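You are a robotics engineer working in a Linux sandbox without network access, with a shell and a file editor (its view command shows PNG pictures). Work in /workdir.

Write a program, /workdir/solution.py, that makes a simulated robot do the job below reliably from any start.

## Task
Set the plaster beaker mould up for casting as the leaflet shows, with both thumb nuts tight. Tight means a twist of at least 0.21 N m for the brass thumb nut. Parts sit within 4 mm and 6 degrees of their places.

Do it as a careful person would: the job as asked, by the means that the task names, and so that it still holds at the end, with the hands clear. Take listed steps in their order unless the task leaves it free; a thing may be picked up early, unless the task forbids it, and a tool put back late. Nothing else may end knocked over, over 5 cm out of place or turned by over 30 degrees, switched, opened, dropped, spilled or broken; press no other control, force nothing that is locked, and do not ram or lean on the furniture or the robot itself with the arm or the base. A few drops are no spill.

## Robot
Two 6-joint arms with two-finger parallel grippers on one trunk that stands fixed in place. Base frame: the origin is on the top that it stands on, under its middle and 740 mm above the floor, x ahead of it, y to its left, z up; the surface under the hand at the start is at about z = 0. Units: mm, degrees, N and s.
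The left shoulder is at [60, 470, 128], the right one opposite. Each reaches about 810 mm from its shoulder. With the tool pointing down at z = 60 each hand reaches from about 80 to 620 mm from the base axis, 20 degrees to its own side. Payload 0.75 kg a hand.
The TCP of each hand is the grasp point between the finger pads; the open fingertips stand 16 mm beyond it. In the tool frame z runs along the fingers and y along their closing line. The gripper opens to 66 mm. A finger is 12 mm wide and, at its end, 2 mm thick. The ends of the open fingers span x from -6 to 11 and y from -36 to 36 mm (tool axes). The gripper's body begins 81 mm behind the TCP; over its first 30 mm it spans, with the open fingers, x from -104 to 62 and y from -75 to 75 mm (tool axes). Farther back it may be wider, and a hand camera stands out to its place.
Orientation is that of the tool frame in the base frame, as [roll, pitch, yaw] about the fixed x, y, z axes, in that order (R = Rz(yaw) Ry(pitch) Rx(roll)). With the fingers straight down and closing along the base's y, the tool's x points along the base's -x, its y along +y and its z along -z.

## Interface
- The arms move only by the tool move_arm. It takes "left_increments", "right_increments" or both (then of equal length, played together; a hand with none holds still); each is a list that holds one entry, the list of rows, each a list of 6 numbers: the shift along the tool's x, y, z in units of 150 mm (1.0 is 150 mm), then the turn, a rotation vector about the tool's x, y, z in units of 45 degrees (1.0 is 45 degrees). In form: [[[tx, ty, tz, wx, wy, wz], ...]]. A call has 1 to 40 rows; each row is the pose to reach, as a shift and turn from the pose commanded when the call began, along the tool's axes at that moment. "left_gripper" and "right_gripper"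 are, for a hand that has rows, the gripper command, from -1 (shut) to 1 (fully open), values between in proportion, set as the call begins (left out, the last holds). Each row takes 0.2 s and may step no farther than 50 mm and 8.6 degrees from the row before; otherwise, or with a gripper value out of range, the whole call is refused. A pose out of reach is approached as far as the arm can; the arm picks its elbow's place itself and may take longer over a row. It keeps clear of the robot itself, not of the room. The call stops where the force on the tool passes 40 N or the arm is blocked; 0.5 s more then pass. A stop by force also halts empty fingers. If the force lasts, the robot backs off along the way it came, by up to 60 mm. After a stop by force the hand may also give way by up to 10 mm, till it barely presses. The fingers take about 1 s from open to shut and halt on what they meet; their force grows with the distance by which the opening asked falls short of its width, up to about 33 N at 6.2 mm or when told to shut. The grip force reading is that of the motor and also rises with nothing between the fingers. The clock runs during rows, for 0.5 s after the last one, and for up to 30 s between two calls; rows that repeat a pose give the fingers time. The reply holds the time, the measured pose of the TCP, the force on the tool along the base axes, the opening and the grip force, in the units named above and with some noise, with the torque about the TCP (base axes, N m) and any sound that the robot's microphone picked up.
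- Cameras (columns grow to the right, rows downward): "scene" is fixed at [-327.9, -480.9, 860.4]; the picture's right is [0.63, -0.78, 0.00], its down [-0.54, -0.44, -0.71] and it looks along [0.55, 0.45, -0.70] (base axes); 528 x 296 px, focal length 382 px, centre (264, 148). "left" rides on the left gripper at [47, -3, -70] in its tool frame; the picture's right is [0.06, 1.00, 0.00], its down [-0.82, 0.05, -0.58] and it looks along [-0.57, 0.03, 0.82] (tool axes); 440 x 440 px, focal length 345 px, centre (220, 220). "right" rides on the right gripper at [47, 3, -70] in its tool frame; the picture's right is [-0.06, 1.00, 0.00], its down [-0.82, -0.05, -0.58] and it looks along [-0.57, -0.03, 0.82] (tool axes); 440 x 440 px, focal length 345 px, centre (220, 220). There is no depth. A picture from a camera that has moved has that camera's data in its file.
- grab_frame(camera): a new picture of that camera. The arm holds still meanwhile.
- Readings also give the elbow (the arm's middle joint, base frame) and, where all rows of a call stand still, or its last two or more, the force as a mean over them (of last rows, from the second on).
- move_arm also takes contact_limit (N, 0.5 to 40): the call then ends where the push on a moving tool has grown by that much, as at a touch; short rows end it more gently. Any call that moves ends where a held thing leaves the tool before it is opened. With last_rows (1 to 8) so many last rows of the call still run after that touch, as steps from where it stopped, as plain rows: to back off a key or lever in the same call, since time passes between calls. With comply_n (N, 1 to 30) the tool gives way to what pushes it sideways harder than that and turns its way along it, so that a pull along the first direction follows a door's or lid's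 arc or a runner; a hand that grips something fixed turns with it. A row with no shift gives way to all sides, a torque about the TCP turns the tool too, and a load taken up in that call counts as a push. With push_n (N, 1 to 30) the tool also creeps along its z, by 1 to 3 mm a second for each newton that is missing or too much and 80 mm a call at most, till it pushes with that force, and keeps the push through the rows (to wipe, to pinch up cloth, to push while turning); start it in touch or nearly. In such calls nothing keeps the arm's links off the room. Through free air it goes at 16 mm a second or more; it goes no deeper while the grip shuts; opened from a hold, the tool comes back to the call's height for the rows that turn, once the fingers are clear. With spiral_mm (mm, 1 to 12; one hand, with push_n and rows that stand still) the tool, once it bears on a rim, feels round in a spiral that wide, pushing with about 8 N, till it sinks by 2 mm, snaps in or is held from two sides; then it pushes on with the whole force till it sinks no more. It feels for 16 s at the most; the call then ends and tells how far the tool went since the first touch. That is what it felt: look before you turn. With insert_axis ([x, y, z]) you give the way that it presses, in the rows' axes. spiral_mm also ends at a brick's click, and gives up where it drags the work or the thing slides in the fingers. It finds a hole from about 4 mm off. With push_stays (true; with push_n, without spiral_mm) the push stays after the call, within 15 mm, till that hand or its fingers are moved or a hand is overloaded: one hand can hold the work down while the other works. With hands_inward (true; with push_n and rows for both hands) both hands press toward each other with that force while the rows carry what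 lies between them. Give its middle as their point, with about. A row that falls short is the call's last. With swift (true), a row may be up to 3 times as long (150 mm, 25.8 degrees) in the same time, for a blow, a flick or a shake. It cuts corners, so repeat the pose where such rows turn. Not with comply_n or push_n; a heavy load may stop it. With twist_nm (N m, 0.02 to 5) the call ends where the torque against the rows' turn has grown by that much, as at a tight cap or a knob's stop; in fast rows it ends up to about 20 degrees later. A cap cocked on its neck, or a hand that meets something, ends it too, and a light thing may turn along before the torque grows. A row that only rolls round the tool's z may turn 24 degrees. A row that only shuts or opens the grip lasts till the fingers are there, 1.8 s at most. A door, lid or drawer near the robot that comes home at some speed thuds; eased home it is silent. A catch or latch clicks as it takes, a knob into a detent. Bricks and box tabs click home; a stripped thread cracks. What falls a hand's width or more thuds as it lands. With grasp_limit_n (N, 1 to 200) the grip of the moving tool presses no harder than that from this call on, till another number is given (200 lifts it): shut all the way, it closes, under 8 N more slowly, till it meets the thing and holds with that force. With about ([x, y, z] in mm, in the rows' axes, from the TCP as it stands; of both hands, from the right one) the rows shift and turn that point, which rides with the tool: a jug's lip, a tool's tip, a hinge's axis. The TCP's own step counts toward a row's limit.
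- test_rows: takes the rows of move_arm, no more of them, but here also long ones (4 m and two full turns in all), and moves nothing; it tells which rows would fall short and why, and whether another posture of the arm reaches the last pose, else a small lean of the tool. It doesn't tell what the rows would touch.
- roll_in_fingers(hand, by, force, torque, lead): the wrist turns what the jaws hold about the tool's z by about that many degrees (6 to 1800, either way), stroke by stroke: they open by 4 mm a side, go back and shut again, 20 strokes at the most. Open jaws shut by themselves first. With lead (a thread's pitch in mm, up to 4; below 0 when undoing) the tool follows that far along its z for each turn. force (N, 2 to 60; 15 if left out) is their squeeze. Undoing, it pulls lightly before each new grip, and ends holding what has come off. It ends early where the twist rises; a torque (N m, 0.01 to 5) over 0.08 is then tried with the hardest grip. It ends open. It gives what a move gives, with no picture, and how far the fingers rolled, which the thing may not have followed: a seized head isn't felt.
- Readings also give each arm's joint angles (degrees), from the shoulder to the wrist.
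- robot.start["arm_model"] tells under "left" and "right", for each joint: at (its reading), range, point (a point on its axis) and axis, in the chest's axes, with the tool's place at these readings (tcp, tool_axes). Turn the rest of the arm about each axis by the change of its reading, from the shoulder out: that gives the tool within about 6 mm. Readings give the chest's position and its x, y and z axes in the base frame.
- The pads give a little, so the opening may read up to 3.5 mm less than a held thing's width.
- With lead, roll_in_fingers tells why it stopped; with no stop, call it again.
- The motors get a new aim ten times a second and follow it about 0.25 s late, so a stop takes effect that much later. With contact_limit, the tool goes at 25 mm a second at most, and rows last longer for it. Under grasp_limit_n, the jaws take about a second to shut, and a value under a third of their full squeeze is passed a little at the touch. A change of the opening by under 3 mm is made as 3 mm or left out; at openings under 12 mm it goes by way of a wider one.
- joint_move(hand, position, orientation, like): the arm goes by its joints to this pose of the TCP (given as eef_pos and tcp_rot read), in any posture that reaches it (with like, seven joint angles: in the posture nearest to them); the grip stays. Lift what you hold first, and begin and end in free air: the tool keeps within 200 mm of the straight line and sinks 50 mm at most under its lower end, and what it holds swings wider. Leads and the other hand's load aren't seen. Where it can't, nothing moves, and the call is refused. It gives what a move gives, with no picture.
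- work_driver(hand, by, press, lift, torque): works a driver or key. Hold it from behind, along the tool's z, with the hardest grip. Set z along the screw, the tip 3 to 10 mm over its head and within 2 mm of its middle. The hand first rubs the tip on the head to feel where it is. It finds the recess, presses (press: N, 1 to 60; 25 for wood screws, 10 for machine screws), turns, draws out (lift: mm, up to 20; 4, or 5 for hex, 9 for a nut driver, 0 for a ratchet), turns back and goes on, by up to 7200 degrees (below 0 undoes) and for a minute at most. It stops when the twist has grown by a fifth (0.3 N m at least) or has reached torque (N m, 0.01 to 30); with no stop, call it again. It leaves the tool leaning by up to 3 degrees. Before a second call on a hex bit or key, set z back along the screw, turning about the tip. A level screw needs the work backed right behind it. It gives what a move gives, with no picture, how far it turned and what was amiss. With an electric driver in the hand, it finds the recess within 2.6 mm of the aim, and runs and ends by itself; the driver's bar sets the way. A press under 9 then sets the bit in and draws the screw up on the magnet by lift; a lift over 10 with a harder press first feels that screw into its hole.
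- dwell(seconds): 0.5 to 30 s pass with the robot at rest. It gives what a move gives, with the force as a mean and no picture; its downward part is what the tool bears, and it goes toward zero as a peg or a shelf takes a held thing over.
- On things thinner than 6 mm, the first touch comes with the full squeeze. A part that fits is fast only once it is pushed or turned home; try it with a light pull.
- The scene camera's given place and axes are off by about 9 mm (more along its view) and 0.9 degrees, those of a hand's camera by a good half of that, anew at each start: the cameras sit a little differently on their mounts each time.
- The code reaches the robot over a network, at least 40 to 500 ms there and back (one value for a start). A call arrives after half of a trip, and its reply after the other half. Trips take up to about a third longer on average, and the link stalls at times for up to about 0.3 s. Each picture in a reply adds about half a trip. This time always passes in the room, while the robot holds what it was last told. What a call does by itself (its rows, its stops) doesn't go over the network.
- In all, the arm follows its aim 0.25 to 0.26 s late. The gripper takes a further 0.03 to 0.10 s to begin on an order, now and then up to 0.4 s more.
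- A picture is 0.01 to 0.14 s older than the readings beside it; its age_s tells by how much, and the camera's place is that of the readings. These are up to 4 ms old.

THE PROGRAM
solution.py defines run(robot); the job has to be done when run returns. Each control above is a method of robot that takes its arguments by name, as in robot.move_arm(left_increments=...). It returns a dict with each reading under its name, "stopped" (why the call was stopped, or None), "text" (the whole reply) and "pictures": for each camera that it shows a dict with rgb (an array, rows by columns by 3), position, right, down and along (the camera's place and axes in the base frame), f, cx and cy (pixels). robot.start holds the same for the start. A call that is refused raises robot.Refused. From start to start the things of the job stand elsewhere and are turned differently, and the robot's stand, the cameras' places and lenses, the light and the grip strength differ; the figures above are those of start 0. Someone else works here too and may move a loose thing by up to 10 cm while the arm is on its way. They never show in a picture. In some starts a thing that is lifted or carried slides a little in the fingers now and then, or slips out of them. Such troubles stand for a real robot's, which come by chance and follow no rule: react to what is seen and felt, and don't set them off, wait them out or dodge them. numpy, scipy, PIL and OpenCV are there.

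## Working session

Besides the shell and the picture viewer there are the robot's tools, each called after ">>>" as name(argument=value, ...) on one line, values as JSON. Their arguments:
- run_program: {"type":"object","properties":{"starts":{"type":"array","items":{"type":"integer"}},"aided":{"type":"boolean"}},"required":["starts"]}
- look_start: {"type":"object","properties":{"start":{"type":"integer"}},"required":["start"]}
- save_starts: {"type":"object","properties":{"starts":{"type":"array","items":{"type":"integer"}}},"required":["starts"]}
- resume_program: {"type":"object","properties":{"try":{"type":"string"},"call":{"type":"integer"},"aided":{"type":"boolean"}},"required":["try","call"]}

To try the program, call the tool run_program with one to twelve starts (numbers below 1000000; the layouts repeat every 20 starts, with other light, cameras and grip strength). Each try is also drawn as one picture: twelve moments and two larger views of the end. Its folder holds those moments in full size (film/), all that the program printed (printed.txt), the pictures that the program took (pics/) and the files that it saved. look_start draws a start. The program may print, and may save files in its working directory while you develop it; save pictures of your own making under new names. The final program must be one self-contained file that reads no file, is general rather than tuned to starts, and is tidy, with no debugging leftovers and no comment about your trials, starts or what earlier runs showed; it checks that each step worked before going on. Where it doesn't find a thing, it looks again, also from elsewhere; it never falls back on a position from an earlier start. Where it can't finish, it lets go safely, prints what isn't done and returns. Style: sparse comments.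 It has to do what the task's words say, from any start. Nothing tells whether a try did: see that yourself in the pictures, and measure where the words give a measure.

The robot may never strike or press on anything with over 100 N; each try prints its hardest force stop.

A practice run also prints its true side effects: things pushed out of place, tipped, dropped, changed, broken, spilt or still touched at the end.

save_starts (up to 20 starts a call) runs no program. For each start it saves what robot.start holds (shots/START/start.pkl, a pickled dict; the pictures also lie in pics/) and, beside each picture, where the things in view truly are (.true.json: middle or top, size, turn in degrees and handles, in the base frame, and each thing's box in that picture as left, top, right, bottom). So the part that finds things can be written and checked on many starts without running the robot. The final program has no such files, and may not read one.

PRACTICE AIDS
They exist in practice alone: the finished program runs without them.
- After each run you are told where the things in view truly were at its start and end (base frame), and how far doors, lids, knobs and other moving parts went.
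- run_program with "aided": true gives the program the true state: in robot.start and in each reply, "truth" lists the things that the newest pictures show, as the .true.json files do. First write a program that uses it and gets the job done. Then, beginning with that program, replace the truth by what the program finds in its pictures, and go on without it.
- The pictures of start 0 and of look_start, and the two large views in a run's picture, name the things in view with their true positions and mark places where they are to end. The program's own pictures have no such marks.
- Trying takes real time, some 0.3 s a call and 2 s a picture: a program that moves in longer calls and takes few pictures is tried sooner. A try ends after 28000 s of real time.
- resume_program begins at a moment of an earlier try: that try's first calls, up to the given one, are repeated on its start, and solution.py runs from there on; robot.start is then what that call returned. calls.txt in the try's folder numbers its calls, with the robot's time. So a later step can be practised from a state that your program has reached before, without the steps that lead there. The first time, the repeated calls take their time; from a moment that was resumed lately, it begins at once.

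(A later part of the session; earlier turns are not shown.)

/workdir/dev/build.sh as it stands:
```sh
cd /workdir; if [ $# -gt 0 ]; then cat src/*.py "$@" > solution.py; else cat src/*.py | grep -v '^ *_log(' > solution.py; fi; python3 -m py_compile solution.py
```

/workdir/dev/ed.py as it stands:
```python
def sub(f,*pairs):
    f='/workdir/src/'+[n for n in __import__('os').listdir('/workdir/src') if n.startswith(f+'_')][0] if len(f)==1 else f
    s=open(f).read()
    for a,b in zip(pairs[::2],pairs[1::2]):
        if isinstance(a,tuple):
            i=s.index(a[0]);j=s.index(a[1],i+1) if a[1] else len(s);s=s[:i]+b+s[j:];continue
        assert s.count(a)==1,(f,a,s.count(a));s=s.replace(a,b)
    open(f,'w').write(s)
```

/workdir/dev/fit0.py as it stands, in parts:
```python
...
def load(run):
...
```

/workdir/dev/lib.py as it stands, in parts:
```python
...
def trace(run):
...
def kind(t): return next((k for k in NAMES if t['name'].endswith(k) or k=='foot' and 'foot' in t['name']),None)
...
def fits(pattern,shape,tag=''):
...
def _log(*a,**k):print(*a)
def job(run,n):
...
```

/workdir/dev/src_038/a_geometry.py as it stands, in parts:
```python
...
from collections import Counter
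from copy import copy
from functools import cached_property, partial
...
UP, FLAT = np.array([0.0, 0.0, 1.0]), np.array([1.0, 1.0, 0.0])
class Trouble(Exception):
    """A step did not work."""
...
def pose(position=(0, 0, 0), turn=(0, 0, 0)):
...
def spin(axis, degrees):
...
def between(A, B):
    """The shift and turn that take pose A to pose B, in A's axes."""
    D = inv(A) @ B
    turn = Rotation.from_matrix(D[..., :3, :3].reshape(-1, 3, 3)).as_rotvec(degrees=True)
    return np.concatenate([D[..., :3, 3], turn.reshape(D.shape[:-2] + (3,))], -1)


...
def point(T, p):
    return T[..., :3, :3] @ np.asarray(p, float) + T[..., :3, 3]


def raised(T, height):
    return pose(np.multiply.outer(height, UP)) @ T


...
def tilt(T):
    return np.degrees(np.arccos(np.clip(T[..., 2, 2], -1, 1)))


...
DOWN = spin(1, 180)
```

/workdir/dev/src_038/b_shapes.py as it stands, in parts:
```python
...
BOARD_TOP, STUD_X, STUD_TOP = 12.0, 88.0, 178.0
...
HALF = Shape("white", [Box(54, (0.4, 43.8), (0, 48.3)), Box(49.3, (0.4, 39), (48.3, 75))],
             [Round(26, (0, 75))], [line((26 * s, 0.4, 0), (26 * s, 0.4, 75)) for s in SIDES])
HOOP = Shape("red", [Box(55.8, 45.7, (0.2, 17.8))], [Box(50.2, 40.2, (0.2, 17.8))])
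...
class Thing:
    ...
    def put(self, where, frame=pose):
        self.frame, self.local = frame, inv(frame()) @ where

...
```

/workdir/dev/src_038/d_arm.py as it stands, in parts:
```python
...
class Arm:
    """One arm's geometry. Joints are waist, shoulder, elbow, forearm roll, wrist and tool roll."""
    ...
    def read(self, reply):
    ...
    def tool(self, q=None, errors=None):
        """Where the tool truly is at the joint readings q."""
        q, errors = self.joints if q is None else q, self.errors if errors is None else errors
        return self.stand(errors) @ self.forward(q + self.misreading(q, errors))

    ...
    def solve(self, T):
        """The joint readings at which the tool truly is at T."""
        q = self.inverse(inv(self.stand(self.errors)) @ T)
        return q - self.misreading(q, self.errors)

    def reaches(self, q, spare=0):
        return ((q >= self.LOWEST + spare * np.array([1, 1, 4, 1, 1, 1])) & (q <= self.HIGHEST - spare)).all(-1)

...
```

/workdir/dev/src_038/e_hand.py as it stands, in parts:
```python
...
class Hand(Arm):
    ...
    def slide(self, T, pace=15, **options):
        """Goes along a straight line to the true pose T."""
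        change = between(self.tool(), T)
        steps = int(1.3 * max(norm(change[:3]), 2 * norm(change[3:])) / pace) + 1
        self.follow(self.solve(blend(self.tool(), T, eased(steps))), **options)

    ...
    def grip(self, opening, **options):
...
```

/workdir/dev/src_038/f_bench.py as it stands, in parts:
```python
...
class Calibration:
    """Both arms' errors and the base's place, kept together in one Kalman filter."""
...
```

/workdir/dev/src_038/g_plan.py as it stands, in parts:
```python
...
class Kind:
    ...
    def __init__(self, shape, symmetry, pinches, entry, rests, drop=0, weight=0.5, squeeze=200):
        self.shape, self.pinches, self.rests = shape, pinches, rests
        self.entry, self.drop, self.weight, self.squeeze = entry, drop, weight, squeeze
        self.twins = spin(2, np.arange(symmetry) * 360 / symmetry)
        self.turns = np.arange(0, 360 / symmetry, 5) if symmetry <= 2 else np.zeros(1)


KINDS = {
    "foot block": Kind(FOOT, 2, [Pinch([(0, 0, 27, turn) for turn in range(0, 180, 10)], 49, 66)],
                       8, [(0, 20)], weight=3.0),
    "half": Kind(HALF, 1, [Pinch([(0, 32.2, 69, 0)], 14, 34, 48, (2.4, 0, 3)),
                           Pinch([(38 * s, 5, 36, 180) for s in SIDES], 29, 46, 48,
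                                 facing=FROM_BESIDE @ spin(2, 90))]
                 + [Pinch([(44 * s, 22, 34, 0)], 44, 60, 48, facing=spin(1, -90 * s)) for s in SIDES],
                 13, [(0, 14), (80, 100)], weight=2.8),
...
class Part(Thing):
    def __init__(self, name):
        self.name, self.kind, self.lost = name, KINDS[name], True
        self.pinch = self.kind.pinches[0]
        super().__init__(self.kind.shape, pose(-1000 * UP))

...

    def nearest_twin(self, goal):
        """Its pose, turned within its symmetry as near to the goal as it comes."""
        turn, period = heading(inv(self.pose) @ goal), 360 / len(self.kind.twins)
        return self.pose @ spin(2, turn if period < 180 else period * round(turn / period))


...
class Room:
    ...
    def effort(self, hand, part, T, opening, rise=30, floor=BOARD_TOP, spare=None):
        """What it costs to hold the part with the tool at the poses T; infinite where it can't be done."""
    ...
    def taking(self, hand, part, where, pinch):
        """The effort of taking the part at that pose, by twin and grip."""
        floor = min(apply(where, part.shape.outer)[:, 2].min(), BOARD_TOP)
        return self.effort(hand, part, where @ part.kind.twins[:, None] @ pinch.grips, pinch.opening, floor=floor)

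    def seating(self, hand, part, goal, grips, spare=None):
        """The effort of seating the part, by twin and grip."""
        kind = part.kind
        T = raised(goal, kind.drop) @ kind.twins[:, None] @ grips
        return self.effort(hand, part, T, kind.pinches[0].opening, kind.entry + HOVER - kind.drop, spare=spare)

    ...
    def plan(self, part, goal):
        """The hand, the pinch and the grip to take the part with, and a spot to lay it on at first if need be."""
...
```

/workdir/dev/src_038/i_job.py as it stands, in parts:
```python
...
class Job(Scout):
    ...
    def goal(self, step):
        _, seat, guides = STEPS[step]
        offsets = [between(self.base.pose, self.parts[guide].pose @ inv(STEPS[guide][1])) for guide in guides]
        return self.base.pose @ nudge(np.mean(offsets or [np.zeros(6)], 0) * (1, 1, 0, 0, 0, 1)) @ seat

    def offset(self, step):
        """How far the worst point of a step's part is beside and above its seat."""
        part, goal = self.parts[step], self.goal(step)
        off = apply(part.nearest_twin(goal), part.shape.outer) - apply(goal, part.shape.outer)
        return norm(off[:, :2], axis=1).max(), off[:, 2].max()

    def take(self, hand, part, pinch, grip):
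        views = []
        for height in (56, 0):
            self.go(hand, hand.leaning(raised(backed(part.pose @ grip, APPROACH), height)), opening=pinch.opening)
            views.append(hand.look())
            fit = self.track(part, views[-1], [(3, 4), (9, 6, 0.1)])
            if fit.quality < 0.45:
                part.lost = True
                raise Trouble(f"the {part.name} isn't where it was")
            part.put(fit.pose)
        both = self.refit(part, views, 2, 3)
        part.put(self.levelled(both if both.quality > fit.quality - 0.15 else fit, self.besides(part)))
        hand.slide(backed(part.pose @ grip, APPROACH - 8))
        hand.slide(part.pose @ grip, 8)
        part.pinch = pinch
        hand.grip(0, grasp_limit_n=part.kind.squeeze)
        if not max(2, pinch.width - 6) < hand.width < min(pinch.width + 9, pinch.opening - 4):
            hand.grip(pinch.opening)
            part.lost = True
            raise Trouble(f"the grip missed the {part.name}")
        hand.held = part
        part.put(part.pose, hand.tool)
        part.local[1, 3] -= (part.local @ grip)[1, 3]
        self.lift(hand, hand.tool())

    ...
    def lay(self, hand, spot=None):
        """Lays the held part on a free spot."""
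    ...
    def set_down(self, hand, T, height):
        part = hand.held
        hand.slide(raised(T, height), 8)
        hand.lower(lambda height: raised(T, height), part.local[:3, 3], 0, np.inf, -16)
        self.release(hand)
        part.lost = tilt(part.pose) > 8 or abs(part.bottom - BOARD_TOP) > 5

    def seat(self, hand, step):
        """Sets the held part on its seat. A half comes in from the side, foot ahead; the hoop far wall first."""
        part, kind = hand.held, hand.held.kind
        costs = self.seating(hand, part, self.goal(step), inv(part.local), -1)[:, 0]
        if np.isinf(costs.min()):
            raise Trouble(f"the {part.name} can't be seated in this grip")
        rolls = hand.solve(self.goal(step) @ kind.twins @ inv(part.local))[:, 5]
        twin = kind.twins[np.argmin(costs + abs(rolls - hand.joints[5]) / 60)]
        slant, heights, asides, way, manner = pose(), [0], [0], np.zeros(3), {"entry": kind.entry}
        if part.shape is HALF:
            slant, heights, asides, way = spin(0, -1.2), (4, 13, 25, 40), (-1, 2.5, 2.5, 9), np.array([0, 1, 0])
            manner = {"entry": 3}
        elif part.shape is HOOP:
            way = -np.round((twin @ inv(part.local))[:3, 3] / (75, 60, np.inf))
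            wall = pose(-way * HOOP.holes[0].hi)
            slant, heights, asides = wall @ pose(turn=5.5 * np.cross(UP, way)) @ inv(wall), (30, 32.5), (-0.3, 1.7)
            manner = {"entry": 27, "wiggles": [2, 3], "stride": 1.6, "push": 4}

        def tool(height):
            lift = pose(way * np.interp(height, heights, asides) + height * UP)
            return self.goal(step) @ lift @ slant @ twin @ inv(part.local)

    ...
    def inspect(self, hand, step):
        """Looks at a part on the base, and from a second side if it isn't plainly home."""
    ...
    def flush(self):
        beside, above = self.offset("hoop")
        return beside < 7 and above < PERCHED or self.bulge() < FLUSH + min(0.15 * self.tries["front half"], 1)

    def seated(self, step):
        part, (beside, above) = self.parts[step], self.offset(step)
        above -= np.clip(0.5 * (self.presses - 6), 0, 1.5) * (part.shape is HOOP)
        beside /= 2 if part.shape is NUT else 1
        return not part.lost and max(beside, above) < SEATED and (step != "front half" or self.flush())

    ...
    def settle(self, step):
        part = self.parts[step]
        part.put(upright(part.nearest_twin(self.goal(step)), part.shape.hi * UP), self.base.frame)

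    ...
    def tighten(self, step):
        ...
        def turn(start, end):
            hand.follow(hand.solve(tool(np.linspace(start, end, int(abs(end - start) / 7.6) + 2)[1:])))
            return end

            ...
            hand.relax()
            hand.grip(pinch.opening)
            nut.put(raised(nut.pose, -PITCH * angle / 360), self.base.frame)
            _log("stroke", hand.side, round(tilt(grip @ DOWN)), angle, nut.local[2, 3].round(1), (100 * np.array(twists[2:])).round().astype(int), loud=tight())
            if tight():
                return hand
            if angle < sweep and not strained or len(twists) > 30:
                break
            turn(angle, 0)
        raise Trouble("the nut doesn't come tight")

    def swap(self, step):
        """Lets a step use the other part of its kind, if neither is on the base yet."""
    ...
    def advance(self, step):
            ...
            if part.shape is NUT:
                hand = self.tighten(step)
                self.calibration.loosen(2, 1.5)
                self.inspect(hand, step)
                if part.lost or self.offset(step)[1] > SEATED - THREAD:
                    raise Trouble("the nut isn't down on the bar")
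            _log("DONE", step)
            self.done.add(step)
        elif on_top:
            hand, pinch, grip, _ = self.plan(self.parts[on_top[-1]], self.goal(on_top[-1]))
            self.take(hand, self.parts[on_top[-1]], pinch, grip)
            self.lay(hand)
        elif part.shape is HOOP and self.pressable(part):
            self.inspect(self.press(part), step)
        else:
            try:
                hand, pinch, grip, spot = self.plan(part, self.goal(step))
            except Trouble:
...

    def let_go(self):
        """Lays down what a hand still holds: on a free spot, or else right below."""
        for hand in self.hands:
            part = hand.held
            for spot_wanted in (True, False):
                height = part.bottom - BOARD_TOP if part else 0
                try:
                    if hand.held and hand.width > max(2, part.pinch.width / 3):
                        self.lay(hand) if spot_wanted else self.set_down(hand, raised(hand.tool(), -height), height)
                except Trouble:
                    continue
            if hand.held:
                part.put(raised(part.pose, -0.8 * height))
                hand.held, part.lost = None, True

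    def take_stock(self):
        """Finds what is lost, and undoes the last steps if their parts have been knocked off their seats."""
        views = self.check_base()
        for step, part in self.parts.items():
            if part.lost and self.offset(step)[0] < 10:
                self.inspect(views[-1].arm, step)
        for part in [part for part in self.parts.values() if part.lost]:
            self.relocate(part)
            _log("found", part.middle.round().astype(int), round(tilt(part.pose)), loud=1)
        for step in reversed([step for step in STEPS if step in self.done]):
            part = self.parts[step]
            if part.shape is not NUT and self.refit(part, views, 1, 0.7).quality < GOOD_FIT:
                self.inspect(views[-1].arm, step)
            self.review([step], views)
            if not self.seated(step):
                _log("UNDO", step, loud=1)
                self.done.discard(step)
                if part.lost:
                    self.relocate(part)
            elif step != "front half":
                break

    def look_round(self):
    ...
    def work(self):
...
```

View /workdir/runs/038_start107/film.png

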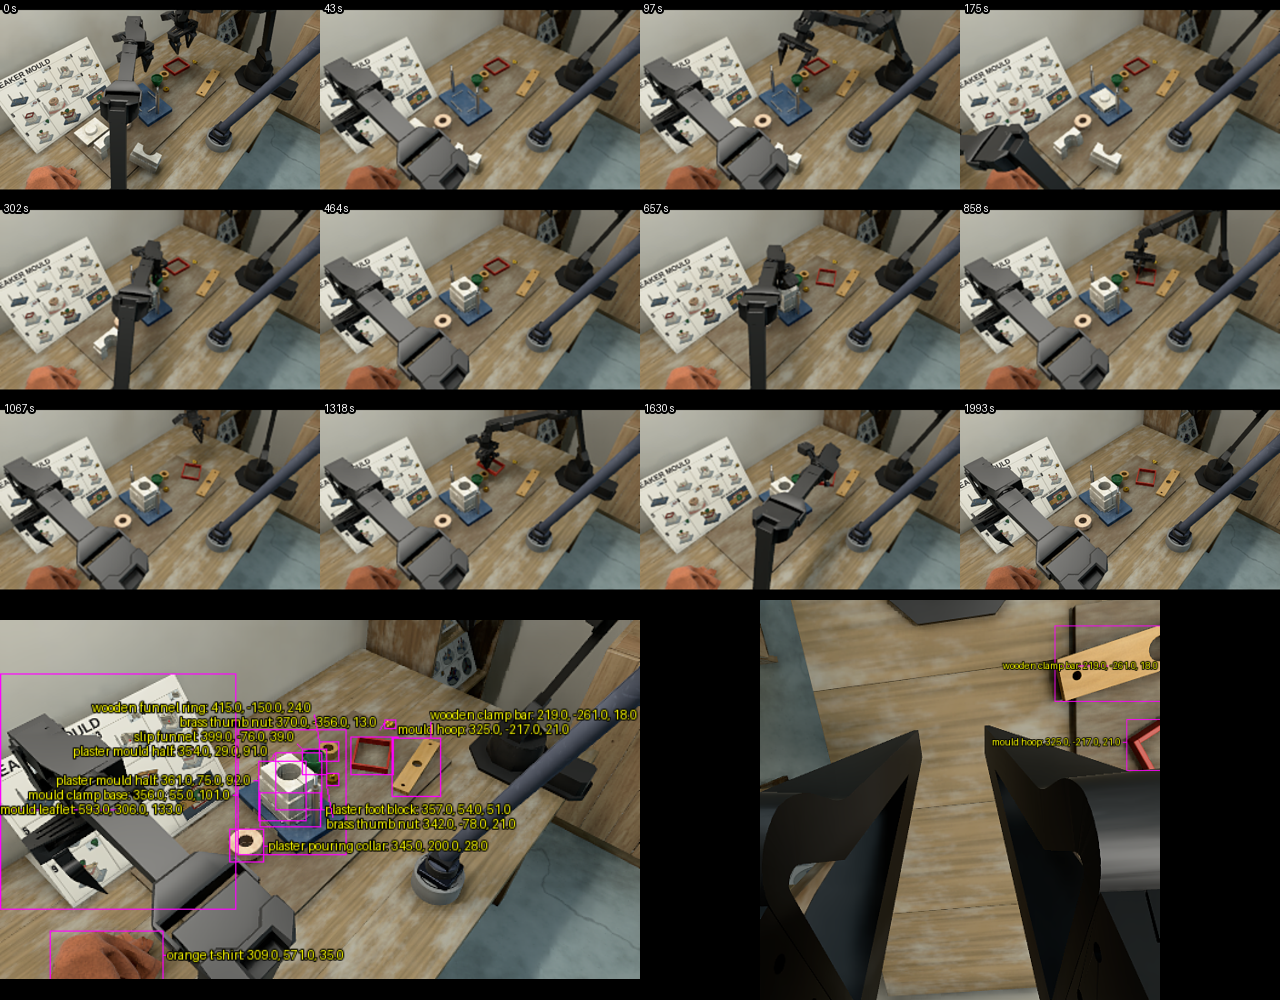

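```bash
cd /workdir; cat > /tmp/p.py <<'E'
import sys,glob,os,cv2,numpy as np
run=sys.argv[1];C=[l.split() for l in open(f'/workdir/runs/{run}/calls.txt') if 'grab' in l]
F=sorted([f for f in glob.glob(f'/workdir/runs/{run}/pics/*.png') if not os.path.basename(f).startswith('000')],key=lambda f:int(os.path.basename(f).split('_')[0]))
M={int(c[0]):f for c,f in zip(C,F)}
if len(sys.argv)<3:print(len(C),len(F),' '.join('%d%s'%(n,f[-8]=='l' and 'L' or 'R') for n,f in M.items()));sys.exit()
I=[]
for n in map(int,sys.argv[2:]):
    o=cv2.resize(cv2.imread(M[n])[::-1,::-1],(380,380));cv2.putText(o,str(n),(3,16),0,.55,(0,255,255),1);I.append(o)
while len(I)%4:I.append(I[0]*0)
cv2.imwrite('/workdir/v/a.png',np.vstack([np.hstack(I[i:i+4]) for i in range(0,len(I),4)]))
E
python3 /tmp/p.py 038_start107
```

```text
242 242 6L 8L 10L 12L 14L 17R 19R 21R 23R 25R 28L 30L 32L 34L 39R 41R 43R 45R 48L 50L 56L 58L 71L 76L 78L 80L 82L 84L 86L 89R 91R 93R 95R 98L 100L 102L 104L 106L 108L 110L 112L 114L 120L 122L 134L 139L 141L 143L 149L 152L 164L 170L 172L 174L 176L 182L 184L 196L 202L 204L 206L 208L 214L 216L 229L 235L 237L 240R 242R 248R 251R 265L 267L 270R 272R 274R 276R 278R 283L 285L 295L 297L 299L 301L 303L 305L 311L 313L 327L 333L 335L 337L 339L 345L 347L 359L 365L 371R 373R 379R 381R 393L 395L 398R 400R 402R 404R 406R 409R 411R 417R 419R 432L 434L 437R 439R 441R 443R 445R 448R 450R 456R 458R 470L 472L 475R 477R 479R 481R 483R 486R 488R 495L 497L 500R 502R 504R 506R 508R 511R 513R 519R 522R 538L 540L 543R 545R 547R 549R 551R 553R 555R 561R 563R 576L 578L 581R 583R 585R 587R 589R 592R 594R 600R 602R 614L 616L 619R 621R 623R 625R 627R 630R 632R 638R 640R 652L 654L 657R 659R 661R 663R 665R 668R 670R 676R 678R 691L 693L 696R 698R 700R 702R 704R 707R 709R 715R 717R 728L 730L 733R 735R 737R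 739R 741R 744R 746R 752R 754R 768L 770L 773R 775R 777R 779R 781R 784R 786R 792R 794R 807L 809L 812R 814R 816R 818R 820R 822R 824R 830R 832R 844L 846L 849R 851R 853R 855R 857R 860R 862R 868R 870R
```

```bash
cd /workdir; python3 /tmp/p.py 038_start107 76 365 379 381 393 395 419 458; sed -n 378,394p runs/038_start107/calls.txt | tr '\n' ';'
```

```text
378 744.5 s move_arm;379 744.8 s grab_frame;380 750.0 s move_arm;381 750.3 s grab_frame;382 755.7 s move_arm;383 757.5 s move_arm;384 758.4 s move_arm;385 759.4 s move_arm;386 760.3 s move_arm;387 761.3 s move_arm;388 762.2 s move_arm;389 764.0 s move_arm;390 765.8 s move_arm;391 772.8 s move_arm;392 777.2 s move_arm;393 777.4 s grab_frame;394 783.2 s move_arm;
```

View /workdir/v/a.png

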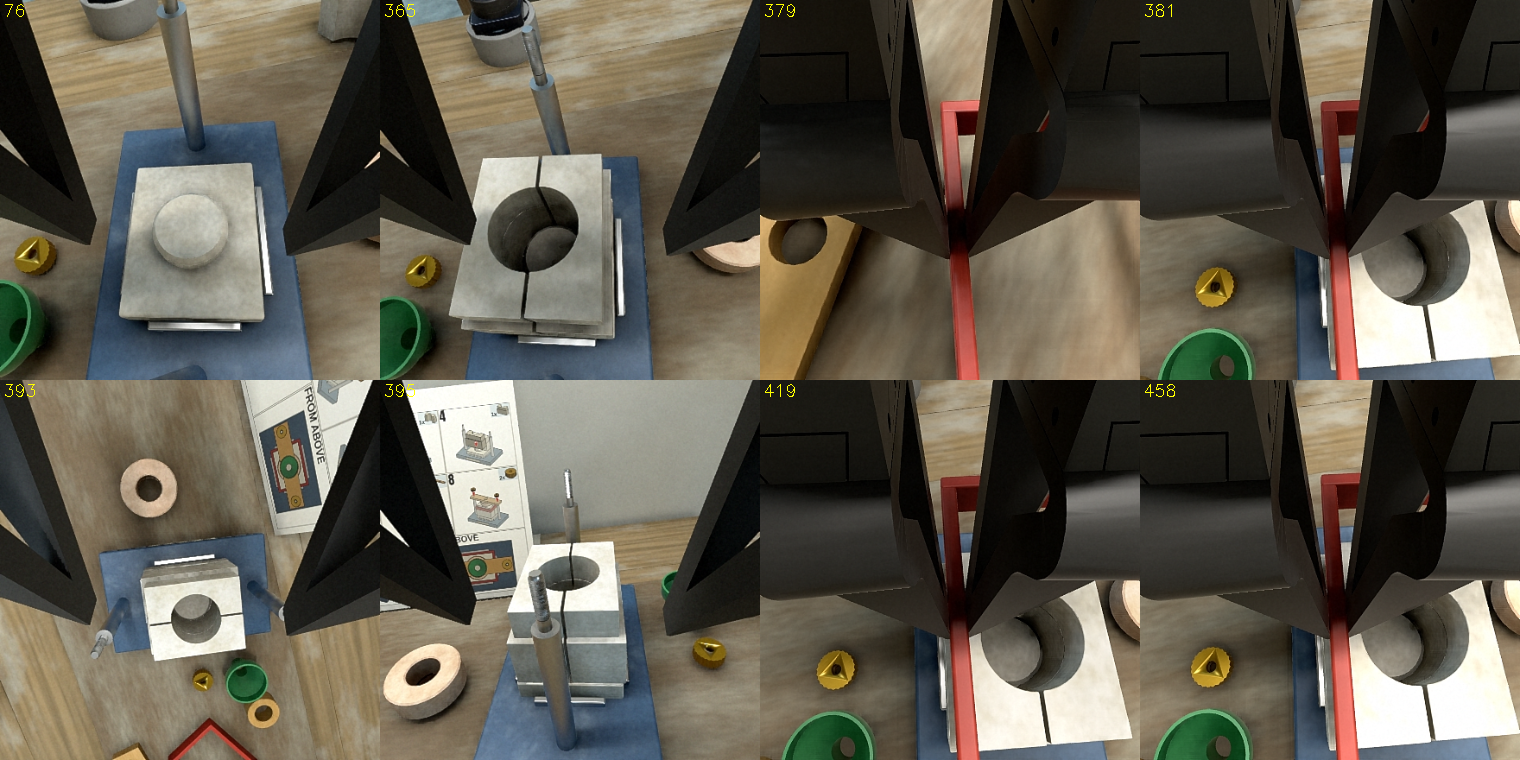

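```bash
cd /workdir; sh dev/build.sh dev/tail.py
```

```text
(no output)
```

>>> run_program(starts=[107,127], aided=true)

```text
start 107: the program ran to its end; ended at 1958 s after 1113 calls; force stops 0; side effects: none; picture: runs/039_start107/film.png
truly, at the start (base frame, mm): mould clamp base middle [356.0, 55.0, 101.0], turned 171.0 degrees; plaster foot block middle [410.0, 315.0, 29.0], turned -90.0 degrees; plaster mould half middle [302.0, 315.0, 50.0], turned -90.0 degrees; plaster mould half middle [151.0, 268.0, 47.0], turned 16.0 degrees; mould hoop middle [416.0, -253.0, 21.0], turned -99.0 degrees; plaster pouring collar middle [345.0, 200.0, 28.0], turned -12.0 degrees; wooden clamp bar middle [219.0, -261.0, 18.0], turned 101.0 degrees; slip funnel middle [399.0, -76.0, 39.0], turned -176.0 degrees; brass thumb nut middle [342.0, -78.0, 21.0], turned -87.0 degrees; brass thumb nut middle [370.0, -356.0, 13.0], turned 87.0 degrees; wooden funnel ring middle [415.0, -150.0, 24.0], turned -90.0 degrees; mould board middle [325.0, 25.0, 6.0], turned -90.0 degrees; mould leaflet middle [593.0, 306.0, 133.0], turned -90.0 degrees
truly, at the end (base frame, mm): mould clamp base middle [357.0, 56.0, 101.0], turned 171.0 degrees; plaster foot block middle [357.0, 56.0, 50.0], turned 170.0 degrees; plaster mould half middle [353.0, 34.0, 91.0], turned 171.0 degrees; plaster mould half middle [361.0, 78.0, 91.0], turned -10.0 degrees; mould hoop middle [357.0, 56.0, 112.0], turned 171.0 degrees; plaster pouring collar middle [357.0, 56.0, 137.0], turned -19.0 degrees; wooden clamp bar middle [356.0, 56.0, 159.0], turned 171.0 degrees; slip funnel middle [356.0, 57.0, 172.0], turned 179.0 degrees; brass thumb nut middle [444.0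, 43.0, 174.0], turned -95.0 degrees; brass thumb nut middle [270.0, 69.0, 174.0], turned -138.0 degrees; orange t-shirt middle [309.0, 571.0, 35.0], its own corners (two of the hem, then the upper outer ends) [[229.0, 576.0, 2.0], [306.0, 595.0, 2.0], [326.0, 471.0, 1.0], [249.0, 643.0, 3.0]], the middle of its top edge [402.0, 519.0, 2.0], 18% lying open; mould leaflet middle [593.0, 306.0, 133.0], turned -90.0 degrees; wooden funnel ring middle [415.0, -150.0, 24.0], turned -90.0 degrees
<59 ! slip>foot@119 p2 l2 s4|rear@150 p1 l1 s1|<151 ! the half isn't where it was><185 found [144 267  48] 11>fron@216 p2 l1 s1|<229 ! a place is out of the right arm's reach><255 found [ 323 -218   22] 0>hoop@431 p3 l2 s10|coll@458 p1 l1 s1|bar@519 p2 l1 s1|<769 stroke left 0 20 153.4 [25 38]>firs@773 p1 l1 s2|<1010 ! the nut doesn't come tight><1081 stroke left 18 20 154.0 [22 34]>seco@1085 p1 l1 s3|funn@1113 p1 l1 s1|The mould is set up.

start 127: the program ran to its end; ended at 1860 s after 982 calls; force stops 0; side effects: none; picture: runs/039_start127/film.png
truly, at the start (base frame, mm): mould clamp base middle [356.0, 55.0, 101.0], turned 171.0 degrees; plaster foot block middle [410.0, 315.0, 29.0], turned -90.0 degrees; plaster mould half middle [302.0, 315.0, 50.0], turned -90.0 degrees; plaster mould half middle [151.0, 268.0, 47.0], turned 16.0 degrees; mould hoop middle [416.0, -253.0, 21.0], turned -99.0 degrees; plaster pouring collar middle [345.0, 200.0, 28.0], turned -12.0 degrees; wooden clamp bar middle [219.0, -261.0, 18.0], turned 101.0 degrees; slip funnel middle [399.0, -76.0, 39.0], turned -176.0 degrees; brass thumb nut middle [342.0, -78.0, 21.0], turned -87.0 degrees; brass thumb nut middle [370.0, -356.0, 13.0], turned 87.0 degrees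; wooden funnel ring middle [415.0, -150.0, 24.0], turned -90.0 degrees; mould board middle [325.0, 25.0, 6.0], turned -90.0 degrees; mould leaflet middle [593.0, 306.0, 133.0], turned -90.0 degrees
truly, at the end (base frame, mm): mould clamp base middle [356.0, 57.0, 101.0], turned 171.0 degrees; plaster foot block middle [356.0, 56.0, 50.0], turned 171.0 degrees; plaster mould half middle [360.0, 78.0, 91.0], turned -8.0 degrees; plaster mould half middle [353.0, 35.0, 91.0], turned 172.0 degrees; mould hoop middle [356.0, 56.0, 112.0], turned 171.0 degrees; plaster pouring collar middle [356.0, 57.0, 137.0], turned -20.0 degrees; wooden clamp bar middle [355.0, 58.0, 159.0], turned 171.0 degrees; slip funnel middle [354.0, 57.0, 172.0], turned 175.0 degrees; brass thumb nut middle [443.0, 44.0, 174.0], turned -98.0 degrees; brass thumb nut middle [269.0, 70.0, 174.0], turned -138.0 degrees; orange t-shirt middle [309.0, 571.0, 35.0], its own corners (two of the hem, then the upper outer ends) [[229.0, 576.0, 2.0], [306.0, 595.0, 2.0], [326.0, 471.0, 1.0], [249.0, 643.0, 3.0]], the middle of its top edge [402.0, 519.0, 2.0], 18% lying open; mould leaflet middle [593.0, 306.0, 133.0], turned -90.0 degrees; wooden funnel ring middle [415.0, -150.0, 24.0], turned -90.0 degrees
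foot@75 p1 l1 s1|rear@104 p1 l1 s1|fron@136 p1 l1 s1|<149 ! a place is out of the right arm's reach><175 found [ 322 -216   22] 0>hoop@351 p2 l1 s14|coll@379 p1 l1 s1|bar@436 p2 l1 s1|<669 stroke left 0 28 153.7 [24 32 23 28]>firs@673 p1 l1 s2|<945 stroke left 24 24 154.2 [19 28 36]>seco@949 p1 l1 s2|funn@982 p1 l1 s1|The mould is set up.
```

```bash
cd /workdir; awk '$1>=134 && $1<=215' runs/039_start127/log.txt | cut -c1-110; python3 dev/log.py 039_start127 146 152; cat > /tmp/a.py <<'E'
exec(open('/workdir/dev/lib.py').read())
J=job('039_start127',149);h=J.hands[1];print(h.joints,h.reaches(h.joints));p=J.parts['hoop'];print(between(J.goal('hoop'),p.nearest_twin(J.goal('hoop'))))
for d in (0,-6,-12,-20,-30,-40):print(d,h.solve(raised(h.tool(),d)))
E
python3 /tmp/a.py; awk '$1>=775' runs/039_start107/log.txt | grep -v -e review -e held | cut -c1-110
```

```text
135 review rear half 0.90 219 [ 0.5  0.7 -0.4 -0.  -0.1  0. ]
135 saw 0.95 [ 0.8 -0.3] bulge 0.2
135 DONE front half
135 plan right lean 17 
146 held 0.96 0.5 [ 0.  -0.2 -0.1 -0.4 -0.2 -0.2]
149 held 0.96 0.5 [-0.  -0.  -0.1 -0.2 -0.2 -0.2]
149 review rear half 0.94 84 [ 0.1 -0.3 -0.3  0.1  0.2 -0.3]
149 review front half 0.94 78 [-0.5  0.5  0.2 -0.2  0.  -0.2]
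149 ! a place is out of the right arm's reach
175 hunt 0.98/3
175 found [ 322 -216   22] 0
175 review front half 0.95 426 [ 0.4 -0.1  0.3  0.3  0.1 -0. ]
175 review rear half 0.89 410 [-0.4  0.4  0.5  0.2 -0.1  0.4]
175 plan right lean 12 
186 held 0.93 0.5 [-0.  -0.4  0.1 -0.  -0.1 -0.3]
188 held 0.91 0.5 [-0.  -0.1 -0.1 -0.   0.   0. ]
188 review rear half 0.93 165 [ 0.1 -0.5  0.9 -0.1 -0.1 -0.1]
188 review front half 0.66 14 [ 0.2  0.5  0.8 -0.2 -0.1 -0. ]
146 pic
147 r swing/travel [ 274.  -146.9   89.5] t7 F [-3.6 -4.7 -1.9] Tz 0.01 w 4.8 20.9  
148 r swing/travel [338.7  16.3 185.1] t20 F [ 6.4 14.   4. ] Tz -0.06 w 4.8 20.6  
149 pic
150 r swing/travel [ 281.6 -233.7   57.5] t18 F [-0.9  0.6  1. ] Tz 0.03 w 4.8 20.9  
151 r slide/set_down [ 282.5 -232.4   46.6] t18 F [0.4 1.9 2.9] Tz -0.07 w 4.8 21.2  
152 r lower/set_down [ 282.1 -232.9   43.3] t18 F [1.2 0.8 2.1] Tz -0.06 w 4.8 20.6  
[  66.37   41.73   36.64  -18.79   94.79 -111.62] True
[ 0.78 -3.01 58.17  0.18  2.37  0.02]
0 [  66.37   41.73   36.64  -18.79   94.79 -111.62]
-6 [  66.38   41.27   38.66  -18.75   93.33 -111.11]
-12 [  66.38   40.9    40.5   -18.73   91.94 -110.63]
-20 [  66.38   40.51   42.73  -18.71   90.19 -110.02]
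-30 [  66.38   40.19   45.24  -18.72   88.13 -109.31]
-40 [  66.39   40.     47.49  -18.74   86.18 -108.64]
798 low [1.  0.4] [ 0.5 -0.6  0.2  0.5  0.6  0.2]
803 saw 0.88 [1.2 0.7] 
813 stroke left 24 90.0 160.8 []
820 stroke left 24 90.0 160.5 []
827 stroke left 24 90.0 160.2 []
834 stroke left 24 90.0 159.9 []
841 stroke left 24 90.0 159.6 []
848 stroke left 24 90.0 159.2 []
855 stroke left 24 90.0 158.9 []
862 stroke left 24 90.0 158.6 []
869 stroke left 24 90.0 158.3 []
876 stroke left 24 90.0 158.0 []
883 stroke left 24 90.0 157.7 []
890 stroke left 24 90.0 157.4 []
897 stroke left 24 90.0 157.1 []
907 stroke left 24 90.0 156.7 []
917 stroke left 24 90.0 156.4 []
927 stroke left 24 90.0 156.1 []
937 stroke left 24 90.0 155.8 []
954 stroke left 24 90.0 155.5 []
971 stroke left 24 90.0 155.2 []
988 stroke left 24 90.0 154.9 []
1005 stroke left 24 90.0 154.6 []
1010 stroke left 24 0 154.6 []
1010 ! the nut doesn't come tight
1019 saw 0.94 [ 1.8 -4.8] 
1039 stroke left 18 90.0 154.7 []
1056 stroke left 18 90.0 154.4 []
1073 stroke left 18 90.0 154.1 []
1081 stroke left 18 20 154.0 [22 34]
1084 saw 0.93 [ 0.7 -6.6] 
1084 DONE second nut
1084 plan right lean 29 
1107 low [0.8 0.6] [ 0.8  0.   0.4  0.3 -0.2 -0.3]
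1112 saw 0.84 [1.1 0. ] 
1112 DONE funnel
```

```bash
cd /workdir; cat > dev/halves.py <<'E'
# usage: halves.py RUNGLOB.. : at each inspection of a half: rear/front outward offset from the foot (measured), bulge
exec(open('/workdir/dev/lib.py').read())
for d in sorted(sum([glob.glob('/workdir/runs/'+a) for a in sys.argv[1:]],[])):
    if not os.path.exists(d+'/fits.pkl'):continue
    out=[]
    for f in pickle.load(open(d+'/fits.pkl','rb')):
        if f['shape']!='HALF' or f['tag']!='saw':continue
        foot,rear,front=[T for s,T in f['things'] if s in('FOOT','HALF')]
        r,fr=[abs(point(inv(foot)@T,(0,22,0))[1])-22 for T in(rear,front)]
        out.append('R%.1f'%r if norm((front-foot)[:2,3])>40 else '%.1f/%.1f'%(r,fr))
    print(os.path.basename(d),*out)
E
python3 dev/halves.py '029*' '031*' '037*' '039*'; python3 dev/log.py 039_start107 1003 1010
```

```text
029_start20
029_start21
029_start22
029_start23
029_start26
029_start31
029_start33
029_start35
029_start37
029_start38
029_start39
031_start36 R-1.0 0.0/0.7
031_start40 R0.1 0.9/-0.7
031_start42 R-0.4 -0.4/0.6
031_start44 R-0.3 1.4/0.7 1.2/0.0 1.5/-1.1
031_start45 R-0.1 0.4/-0.2
031_start46 R0.4 0.6/-0.8
031_start47 R0.6 1.1/0.1
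031_start53 R-1.3 -1.5/3.3 -1.7/3.4
031_start55 R-0.5 -0.3/0.0
031_start58 R-0.8 -0.2/0.0 -2.0/5.3 -2.6/5.1
037_start61 R0.0 0.7/0.3
037_start63 R-0.4 -0.5/1.0 -0.7/1.3 1.0/0.6 0.7/-0.1 0.3/0.0
037_start68 R-0.4 -0.0/0.3
037_start69 R-0.5 0.3/-0.8
037_start70 R-0.1 -0.7/0.8
037_start71 R-0.0 -0.3/3.2 -0.4/2.3 0.2/0.8
037_start72 R-0.2 -0.3/-0.1
037_start74 R-1.1 0.2/-0.1
037_start77 R0.2 0.7/-0.2
037_start78 R-1.0 -0.4/-0.3 -1.0/7.4 -1.3/7.6 -0.4/0.5
039_start107 R-0.2 0.3/0.1
039_start127 R-0.3 0.0/0.5
1003 l turn/tighten [438.5  48.1 189.8] t24 F [-7.5  6.6  2.1] Tz 0.03 w 26.9 32.8  
1004 l relax/tighten [438.4  48.1 189.9] t24 F [-0.9 -0.4  2. ] Tz 0.02 w 26.9 32.7  
1005 l grip/tighten [438.7  48.4 189.9] t24 F [ 0.1 -1.5  0.4] Tz 0.03 w 44.0 0.1  
1006 l turn/tighten [433.8  45.1 182.5] t24 F [-4.7  9.6 -2.2] Tz -0.06 w 44.0 0.0  
1007 l grip/tighten [433.8  45.  182.4] t24 F [-6.4 10.3  0.6] Tz -0.2 w 43.3 31.4  
1008 l grip/tighten [433.8  45.  182.4] t24 F [-5.7  9.7  0.3] Tz -0.16 w 43.3 30.7  
1009 l relax/tighten [433.8  45.1 183.1] t24 F [-4.3  7.8 -4.5] Tz -0.11 w 43.3 31.5  
1010 l grip/tighten [433.7  45.2 183.8] t24 F [-3.2  6.7 -3.6] Tz -0.04 w 44.4 0.2  
```

```bash
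cd /workdir; cat > /tmp/a.py <<'E'
exec(open('/workdir/dev/lib.py').read())
for d in sorted(glob.glob('/workdir/runs/03[79]*')):
    L=pickle.load(open(d+'/trace.pkl','rb'));F=[f for f in pickle.load(open(d+'/fits.pkl','rb')) if f['shape']]
    arms={h:Arm(h,L[0][2]) for h in('left','right')};C=Calibration(list(arms.values()));S={};prev=None
    for l in open(d+'/log.txt'):
        w=l.split()
        if len(w)>1 and w[1]=='stroke':
            n=int(w[0]);A=arms[w[2]];C.x[:]=[f for f in F if f['n']<n][-1]['cal'];z=float(w[5])+23.5
            def err(k):A.read(L[k][2]);return point(A.tool(),(0,0,9))[2]-z
            if 'turn' in L[n+1][2]['who']:S.setdefault((w[2],w[3]),[]).append((err(n-2),err(n+1),A.force[2]))
    print(d[-8:],*['| %s%s end %.1f..%.1f start %.1f..%.1f'%(k[0][0],k[1],*np.c_[np.min(v,0),np.max(v,0)][:2].ravel()) for k,v in S.items()])
E
python3 /tmp/a.py
```

```text
_start61 | r0 end -1.0..4.2 start -1.3..3.7 | l18 end -2.1..0.6 start -2.4..0.4
_start63 | r0 end -0.5..1.3 start -0.8..1.1 | r24 end -2.3..2.8 start -1.0..3.0
_start68 | r0 end -1.8..2.4 start -2.2..2.3 | l0 end -2.6..1.0 start -1.7..1.1
_start69 | r18 end -0.6..1.1 start -0.7..1.0 | l0 end -1.5..0.2 start -1.1..0.2
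_start70 | l0 end -1.1..0.5 start -1.4..0.3 | l12 end -0.4..1.9 start -0.9..1.9
_start71 | r18 end -1.3..1.7 start -1.4..1.4 | l0 end -0.5..0.6 start -0.6..0.4
_start72 | l0 end -1.2..1.2 start -1.3..1.1 | r0 end -4.0..0.3 start -4.3..0.2
_start74 | r0 end 1.2..4.3 start 1.4..4.2 | l6 end -0.7..1.4 start -0.4..1.5
_start77 | r0 end -0.9..2.1 start -0.7..2.2 | l0 end -2.1..0.8 start -1.4..0.8
_start78 | r0 end -2.5..0.0 start -2.8..0.7 | l0 end -1.1..1.1 start -1.1..1.1
start107 | l0 end -1.0..1.0 start -1.6..1.1 | l24 end -2.6..3.5 start -3.8..4.0 | l18 end -1.1..1.1 start -1.3..0.9
start127 | l0 end -2.1..0.1 start -2.7..0.1 | l24 end -2.0..1.6 start -1.7..1.3
```

```bash
cd /workdir; cat > /tmp/b.py <<'E'
exec(open('/workdir/dev/lib.py').read())
for r,side in(('037_start74','right'),('037_start72','right'),('039_start107','left')):
    d='/workdir/runs/'+r
    L=pickle.load(open(d+'/trace.pkl','rb'));F=[f for f in pickle.load(open(d+'/fits.pkl','rb')) if f['shape']]
    arms={h:Arm(h,L[0][2]) for h in('left','right')};C=Calibration(list(arms.values()));o=[];last=0
    for l in open(d+'/log.txt'):
        w=l.split()
        if len(w)>1 and w[1]=='stroke' and w[2]==side and (w[3]=='24' or side=='right'):
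            n=int(w[0]);A=arms[w[2]];C.x[:]=[f for f in F if f['n']<n][-1]['cal'];z=float(w[5])+23.5
            def err(k):A.read(L[k][2]);return point(A.tool(),(0,0,9))[2]-z
            o.append(' '.join('%.0f'%err(k) for k in range(last+1,n+1) if 'turn' in L[k][2]['who'] and side+'_increments' in L[k][1])[-44:]);last=n
    print(r,*o[-7:],sep='\n  ')
E
python3 /tmp/b.py
```

```text
037_start74
  4 4 4 4 3 3
  4 5 4 4 4 4 4 4 4 4 4
  5 5 5 5 5 5 4 4 4 4 4
   2 2 2 2 2 2 2 2 2 2 2 2 2 2 1 1 1 1 1 1 1 1
   3 3 3 3 3 3 3 3 3 3 3 3 2 3 2 2 2 2 2 2 2 2
   3 3 3 3 3 3 3 3 3 3 2 2 2 2 2 2 2 2 2 2 2 2
  2 2 2 2
037_start72
  -2 -2 -2 -2 -2 -2
  -1 -1 -1 -1 -1 -1
  0 0 0 0 0 0 0 0 0 -0 -0
  0 -0 -0 -0 -0 -0 -0 -0 -0 -0 -0
  -1 -1 -1 -1 -1 -1 -1 -1 -1 -1 -1 -2 -2 -2 -2
   1 1 1 1 1 1 1 1 1 1 1 1 1 1 0 0 1 1 1 0 0 0
  0 -0 -0 -0 -0
039_start107
  2 0 1 0 0 0
  1 2 2 1 1 1
  -1 -2 -2 -2 -2 -2 -2 -2 -2 -2 -2 -2 -2
  4 4 4 4 4 4 4 4 3 4 4 3 4
  -2 -2 -2 -2 -2 -2 -3 -3 -3 -2 -2 -2 -2
  4 4 4 4 4 4 4 3 3 4 3 3 3
  -4
```

```bash
cd /workdir; python3 - <<'E'
exec(open('/workdir/dev/ed.py').read())
sub('g','''        self.turns = np.arange(0, 360 / symmetry, 5) if symmetry <= 2 else np.zeros(1)
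''','''        self.turns = np.arange(0, 360 / symmetry, 5) if symmetry <= 2 else np.zeros(1)

    def approach(self, grips):
        """The side from which the part comes to its seat, and its slant: a half foot ahead, the hoop far wall first."""
        if self.shape is HOOP:
            way = -np.round(grips[..., :3, 3] / (75, 60, np.inf))
            wall = pose(-way * HOOP.holes[0].hi)
            return way, wall @ pose(turn=5.5 * np.cross(UP, way)) @ inv(wall)
        return (np.array([0, 1, 0]), spin(0, -1.2)) if self.shape is HALF else (np.zeros(3), pose())
''','''        self.pinch = self.kind.pinches[0]
''','''        self.pinch, self.failures = self.kind.pinches[0], []
''','''    def nearest_twin(self, goal):''','''    def distrust(self, hand, pinch):
        """What it costs each of the pinch's grips that the hand has failed with like ones."""
        grips = self.kind.twins[:, None] @ pinch.grips
        return sum(4 * (abs(between(grip, grips)).max(-1) < 15).any(0) for user, grip in self.failures if user is hand)

    def nearest_twin(self, goal):''',
'''        kind = part.kind
        T = raised(goal, kind.drop) @ kind.twins[:, None] @ grips
''','''        kind, grips = part.kind, part.kind.twins[:, None] @ grips
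        T = raised(goal, kind.drop) @ kind.approach(grips)[1] @ grips
''','''        return self.effort(hand, part, where @ part.kind.twins[:, None] @ pinch.grips, pinch.opening, floor=floor)
''','''        T = where @ part.kind.twins[:, None] @ pinch.grips
        return self.effort(hand, part, T, pinch.opening, floor=floor) + part.distrust(hand, pinch)
''')
sub('i','''"""Sets the held part on its seat. A half comes in from the side, foot ahead; the hoop far wall first."""
        part''','''part''',
('''        slant, heights, asides, way, manner = pose()''','''        def tool(height):'''),
'''        way, slant = kind.approach(twin @ inv(part.local))
        heights, asides, manner = [0], [0], {"entry": kind.entry}
        if part.shape is HALF:
            heights, asides, manner = (4, 13, 25, 40), (-1, 2.5, 2.5, 9), {"entry": 3}
        elif part.shape is HOOP:
            heights, asides = (30, 32.5), (-0.3, 1.7)
            manner = {"entry": 27, "wiggles": [2, 3], "stride": 1.6, "push": 4}

''','''            part.lost = True
            raise Trouble(f"the grip missed''','''            part.lost = True
            part.failures.append((hand, grip))
            raise Trouble(f"the grip missed''',
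'''    def seated(self, step):''','''    def snug(self, step):
        """Whether a half stands so near the boss and its mate that the hoop can go on."""
        if step == "rear half" and between(self.goal(step), self.parts[step].pose)[1] < 1.4 + 0.2 * self.tries[step]:
            return True
        return self.flush()

    def seated(self, step):''',
'''(step != "front half" or self.flush())''','''(part.shape is not HALF or self.snug(step))''',
'''        elif on_top:
''','''        elif step == "front half" and not self.snug("rear half"):
            _log("UNDO rear", loud=1)
            self.done.discard("rear half")
        elif on_top:
''',
'''            elif step != "front half":
                break
''','''            if step != "front half" and max(self.offset(step)) < 10:
                break
''',
'''            turn(angle, 0)
        raise''','''            turn(angle, 0)
            if hand.tool()[2, 3] < tool(0)[2, 3] - 2:
                hand.slide(tool(0))
        raise''',
('''    def let_go(self):''','''    def take_stock'''),
'''    def let_go(self):
        """Lays down what a hand still holds: on a free spot, or else right below."""
        for hand in [hand for hand in self.hands if hand.held]:
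            part = hand.held
            for spot_wanted in (True, False):
                height = part.bottom - BOARD_TOP
                if hand.held and hand.width > max(2, part.pinch.width / 3):
                    part.failures.append((hand, inv(part.local)))
                    with suppress(Trouble):
                        self.lay(hand) if spot_wanted else self.set_down(hand, raised(hand.tool(), -height), height)
            if hand.held:
                part.put(raised(part.pose, -0.8 * height))
                hand.held, part.lost = None, True

''')
sub('a','from copy import copy','from contextlib import suppress\nfrom copy import copy')
E
awk 'length>120 && !/^ *_log/ {print FILENAME":"FNR": "length}' src/*.py
cat > /tmp/a.py <<'E'
exec(open('/workdir/dev/lib.py').read())
def trace(run):
    L=pickle.load(open(f'/workdir/runs/{run}/trace.pkl','rb'));return L
for d in sorted(glob.glob('/workdir/runs/03[179]*')):
    run=os.path.basename(d);lines=open(d+'/log.txt').read().split('\n');i=next(i for i,l in enumerate(lines) if 'DONE front' in l);n=int(lines[i].split()[0])
    J=job(run,n);p=J.parts['hoop'];h,pinch,grip,spot=J.plan(p,J.goal('hoop'));o=[h.side[0],grip[:2,3].round(),round(tilt(grip@DOWN)),'' if spot is None else 'relay','%.0f'%J.seating(h,p,J.goal('hoop'),grip).min()]
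    p.failures.append((h,grip));h,pinch,grip,spot=J.plan(p,J.goal('hoop'))
    print(run[4:],lines[i+1].split(' ',2)[2],'|',*o,'|',h.side[0],grip[:2,3].round(),round(tilt(grip@DOWN)),'' if spot is None else 'relay',J.seated('rear half'))
E
python3 /tmp/a.py
```

```text
start36 right lean 8  | r [ 4. 43.] 6  10 | r [-2. 43.] 6  True
start40 right lean 9  | r [24. 43.] 6  12 | r [ 5. 43.] 12  True
start42 right lean 23  | r [-22.  43.] 24  19 | r [-27.  43.] 24  True
start44 right lean 6  | r [-53. -24.] 12  17 | r [-53. -29.] 12  False
start45 right lean 9 relay 0 | r [53.  3.] 0 relay inf | r [53. -3.] 0 relay True
start46 right lean 5  | r [53. -4.] 6  11 | r [-53.  27.] 0  True
start47 right lean 17  | r [-53. -29.] 12  15 | r [-53. -24.] 12  True
start53 right lean 8  | r [-53.   3.] 0  10 | r [ 3. 43.] 0  True
start55 right lean 8 relay 0 | r [53. -3.] 0 relay inf | r [53.  3.] 0 relay True
start58 right lean 3  | r [53. -4.] 6  10 | r [-53.  -2.] 6  True
start61 right lean 0  | r [ 3. 43.] 0  9 | r [-3. 43.] 0  True
start63 right lean 0  | r [-53.  -3.] 0  11 | r [ -3. -43.] 0  True
start68 right lean 6  | r [-20.  43.] 12  12 | r [-20. -43.] 12  True
start69 right lean 17  | r [-22.  43.] 24  16 | r [-27.  43.] 24  True
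start70 right lean 17  | r [-21.  43.] 18  14 | r [-22. -43.] 24  True
start71 right lean 8  | r [ -3. -43.] 0  11 | r [-3. 43.] 0  True
start72 right lean 0  | r [-3. 43.] 0  9 | r [ 3. 43.] 0  True
start74 right lean 0  | r [-3. 43.] 0  10 | r [ -2. -43.] 6  True
start77 right lean 7  | r [20. 43.] 12  11 | r [-25. -43.] 12  True
start78 right lean 3  | r [53. -4.] 6  11 | r [-53.  -2.] 6  True
start107 right lean 17  | r [-53. -24.] 12  11 | r [-53. -29.] 12  True
start127 right lean 17  | r [-53. -24.] 12  12 | r [-53. -29.] 12  True
```

```bash
cd /workdir; cat > /tmp/t.py <<'E'
def test(J):
    p=J.parts['rear half'];J.look_round=lambda:None;J.tries['rear half']=2
    h,pinch,grip,spot=J.plan(p,J.goal('rear half'));J.take(h,p,pinch,grip)
    J.set_down(h,J.goal('rear half')@pose((0,3,0))@inv(p.local),8);p.lost=False;J.inspect(h,'rear half');J.settle('rear half');print(J.offset('rear half'),J.done)
    adv=J.advance
    def a(step):
        if step=='collar':raise KeyboardInterrupt
        adv(step)
    J.advance=a
    try:J.work()
    except KeyboardInterrupt:pass
E
python3 dev/resume.py 039_start127 103 /tmp/t.py; grep -n "DONE rear" runs/039_start127/log.txt
```

```text
17:103 DONE rear half
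```

>>> resume_program(try="039_start127", call=103, aided=true)

```text
start 127: the program ran to its end; ended at 742 s after 287 calls; force stops 0; side effects: none; picture: runs/040_start127/film.png
truly, at the start (base frame, mm): mould clamp base middle [356.0, 55.0, 101.0], turned 171.0 degrees; plaster foot block middle [410.0, 315.0, 29.0], turned -90.0 degrees; plaster mould half middle [302.0, 315.0, 50.0], turned -90.0 degrees; plaster mould half middle [151.0, 268.0, 47.0], turned 16.0 degrees; mould hoop middle [416.0, -253.0, 21.0], turned -99.0 degrees; plaster pouring collar middle [345.0, 200.0, 28.0], turned -12.0 degrees; wooden clamp bar middle [219.0, -261.0, 18.0], turned 101.0 degrees; slip funnel middle [399.0, -76.0, 39.0], turned -176.0 degrees; brass thumb nut middle [342.0, -78.0, 21.0], turned -87.0 degrees; brass thumb nut middle [370.0, -356.0, 13.0], turned 87.0 degrees; wooden funnel ring middle [415.0, -150.0, 24.0], turned -90.0 degrees; mould board middle [325.0, 25.0, 6.0], turned -90.0 degrees; mould leaflet middle [593.0, 306.0, 133.0], turned -90.0 degrees
truly, at the end (base frame, mm): mould clamp base middle [356.0, 55.0, 101.0], turned 171.0 degrees; plaster foot block middle [357.0, 54.0, 50.0], turned 171.0 degrees; plaster mould half middle [361.0, 76.0, 91.0], turned -8.0 degrees; plaster mould half middle [355.0, 32.0, 91.0], turned 172.0 degrees; mould hoop middle [358.0, 54.0, 112.0], turned -9.0 degrees; plaster pouring collar middle [345.0, 200.0, 28.0], turned -12.0 degrees; wooden clamp bar middle [219.0, -261.0, 18.0], turned 101.0 degrees; slip funnel middle [399.0, -76.0, 39.0], turned -176.0 degrees; brass thumb nut middle [342.0, -78.0, 21.0], turned -87.0 degrees; brass thumb nut middle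 [370.0, -356.0, 13.0], turned 87.0 degrees; mould board middle [325.0, 25.0, 6.0], turned -90.0 degrees; mould leaflet middle [593.0, 306.0, 133.0], turned -90.0 degrees; wooden funnel ring middle [415.0, -150.0, 24.0], turned -90.0 degrees
(np.float64(3.688832340168043), np.float64(-0.3683686353756457)) {'foot block', 'rear half'}
<26 UNDO rear>rear@55 p1 l1 s3|fron@86 p1 l1 s1|<97 ! the grip missed the hoop><114 found [ 350 -230   22] 0>hoop@288 p2 l1 s14|
```

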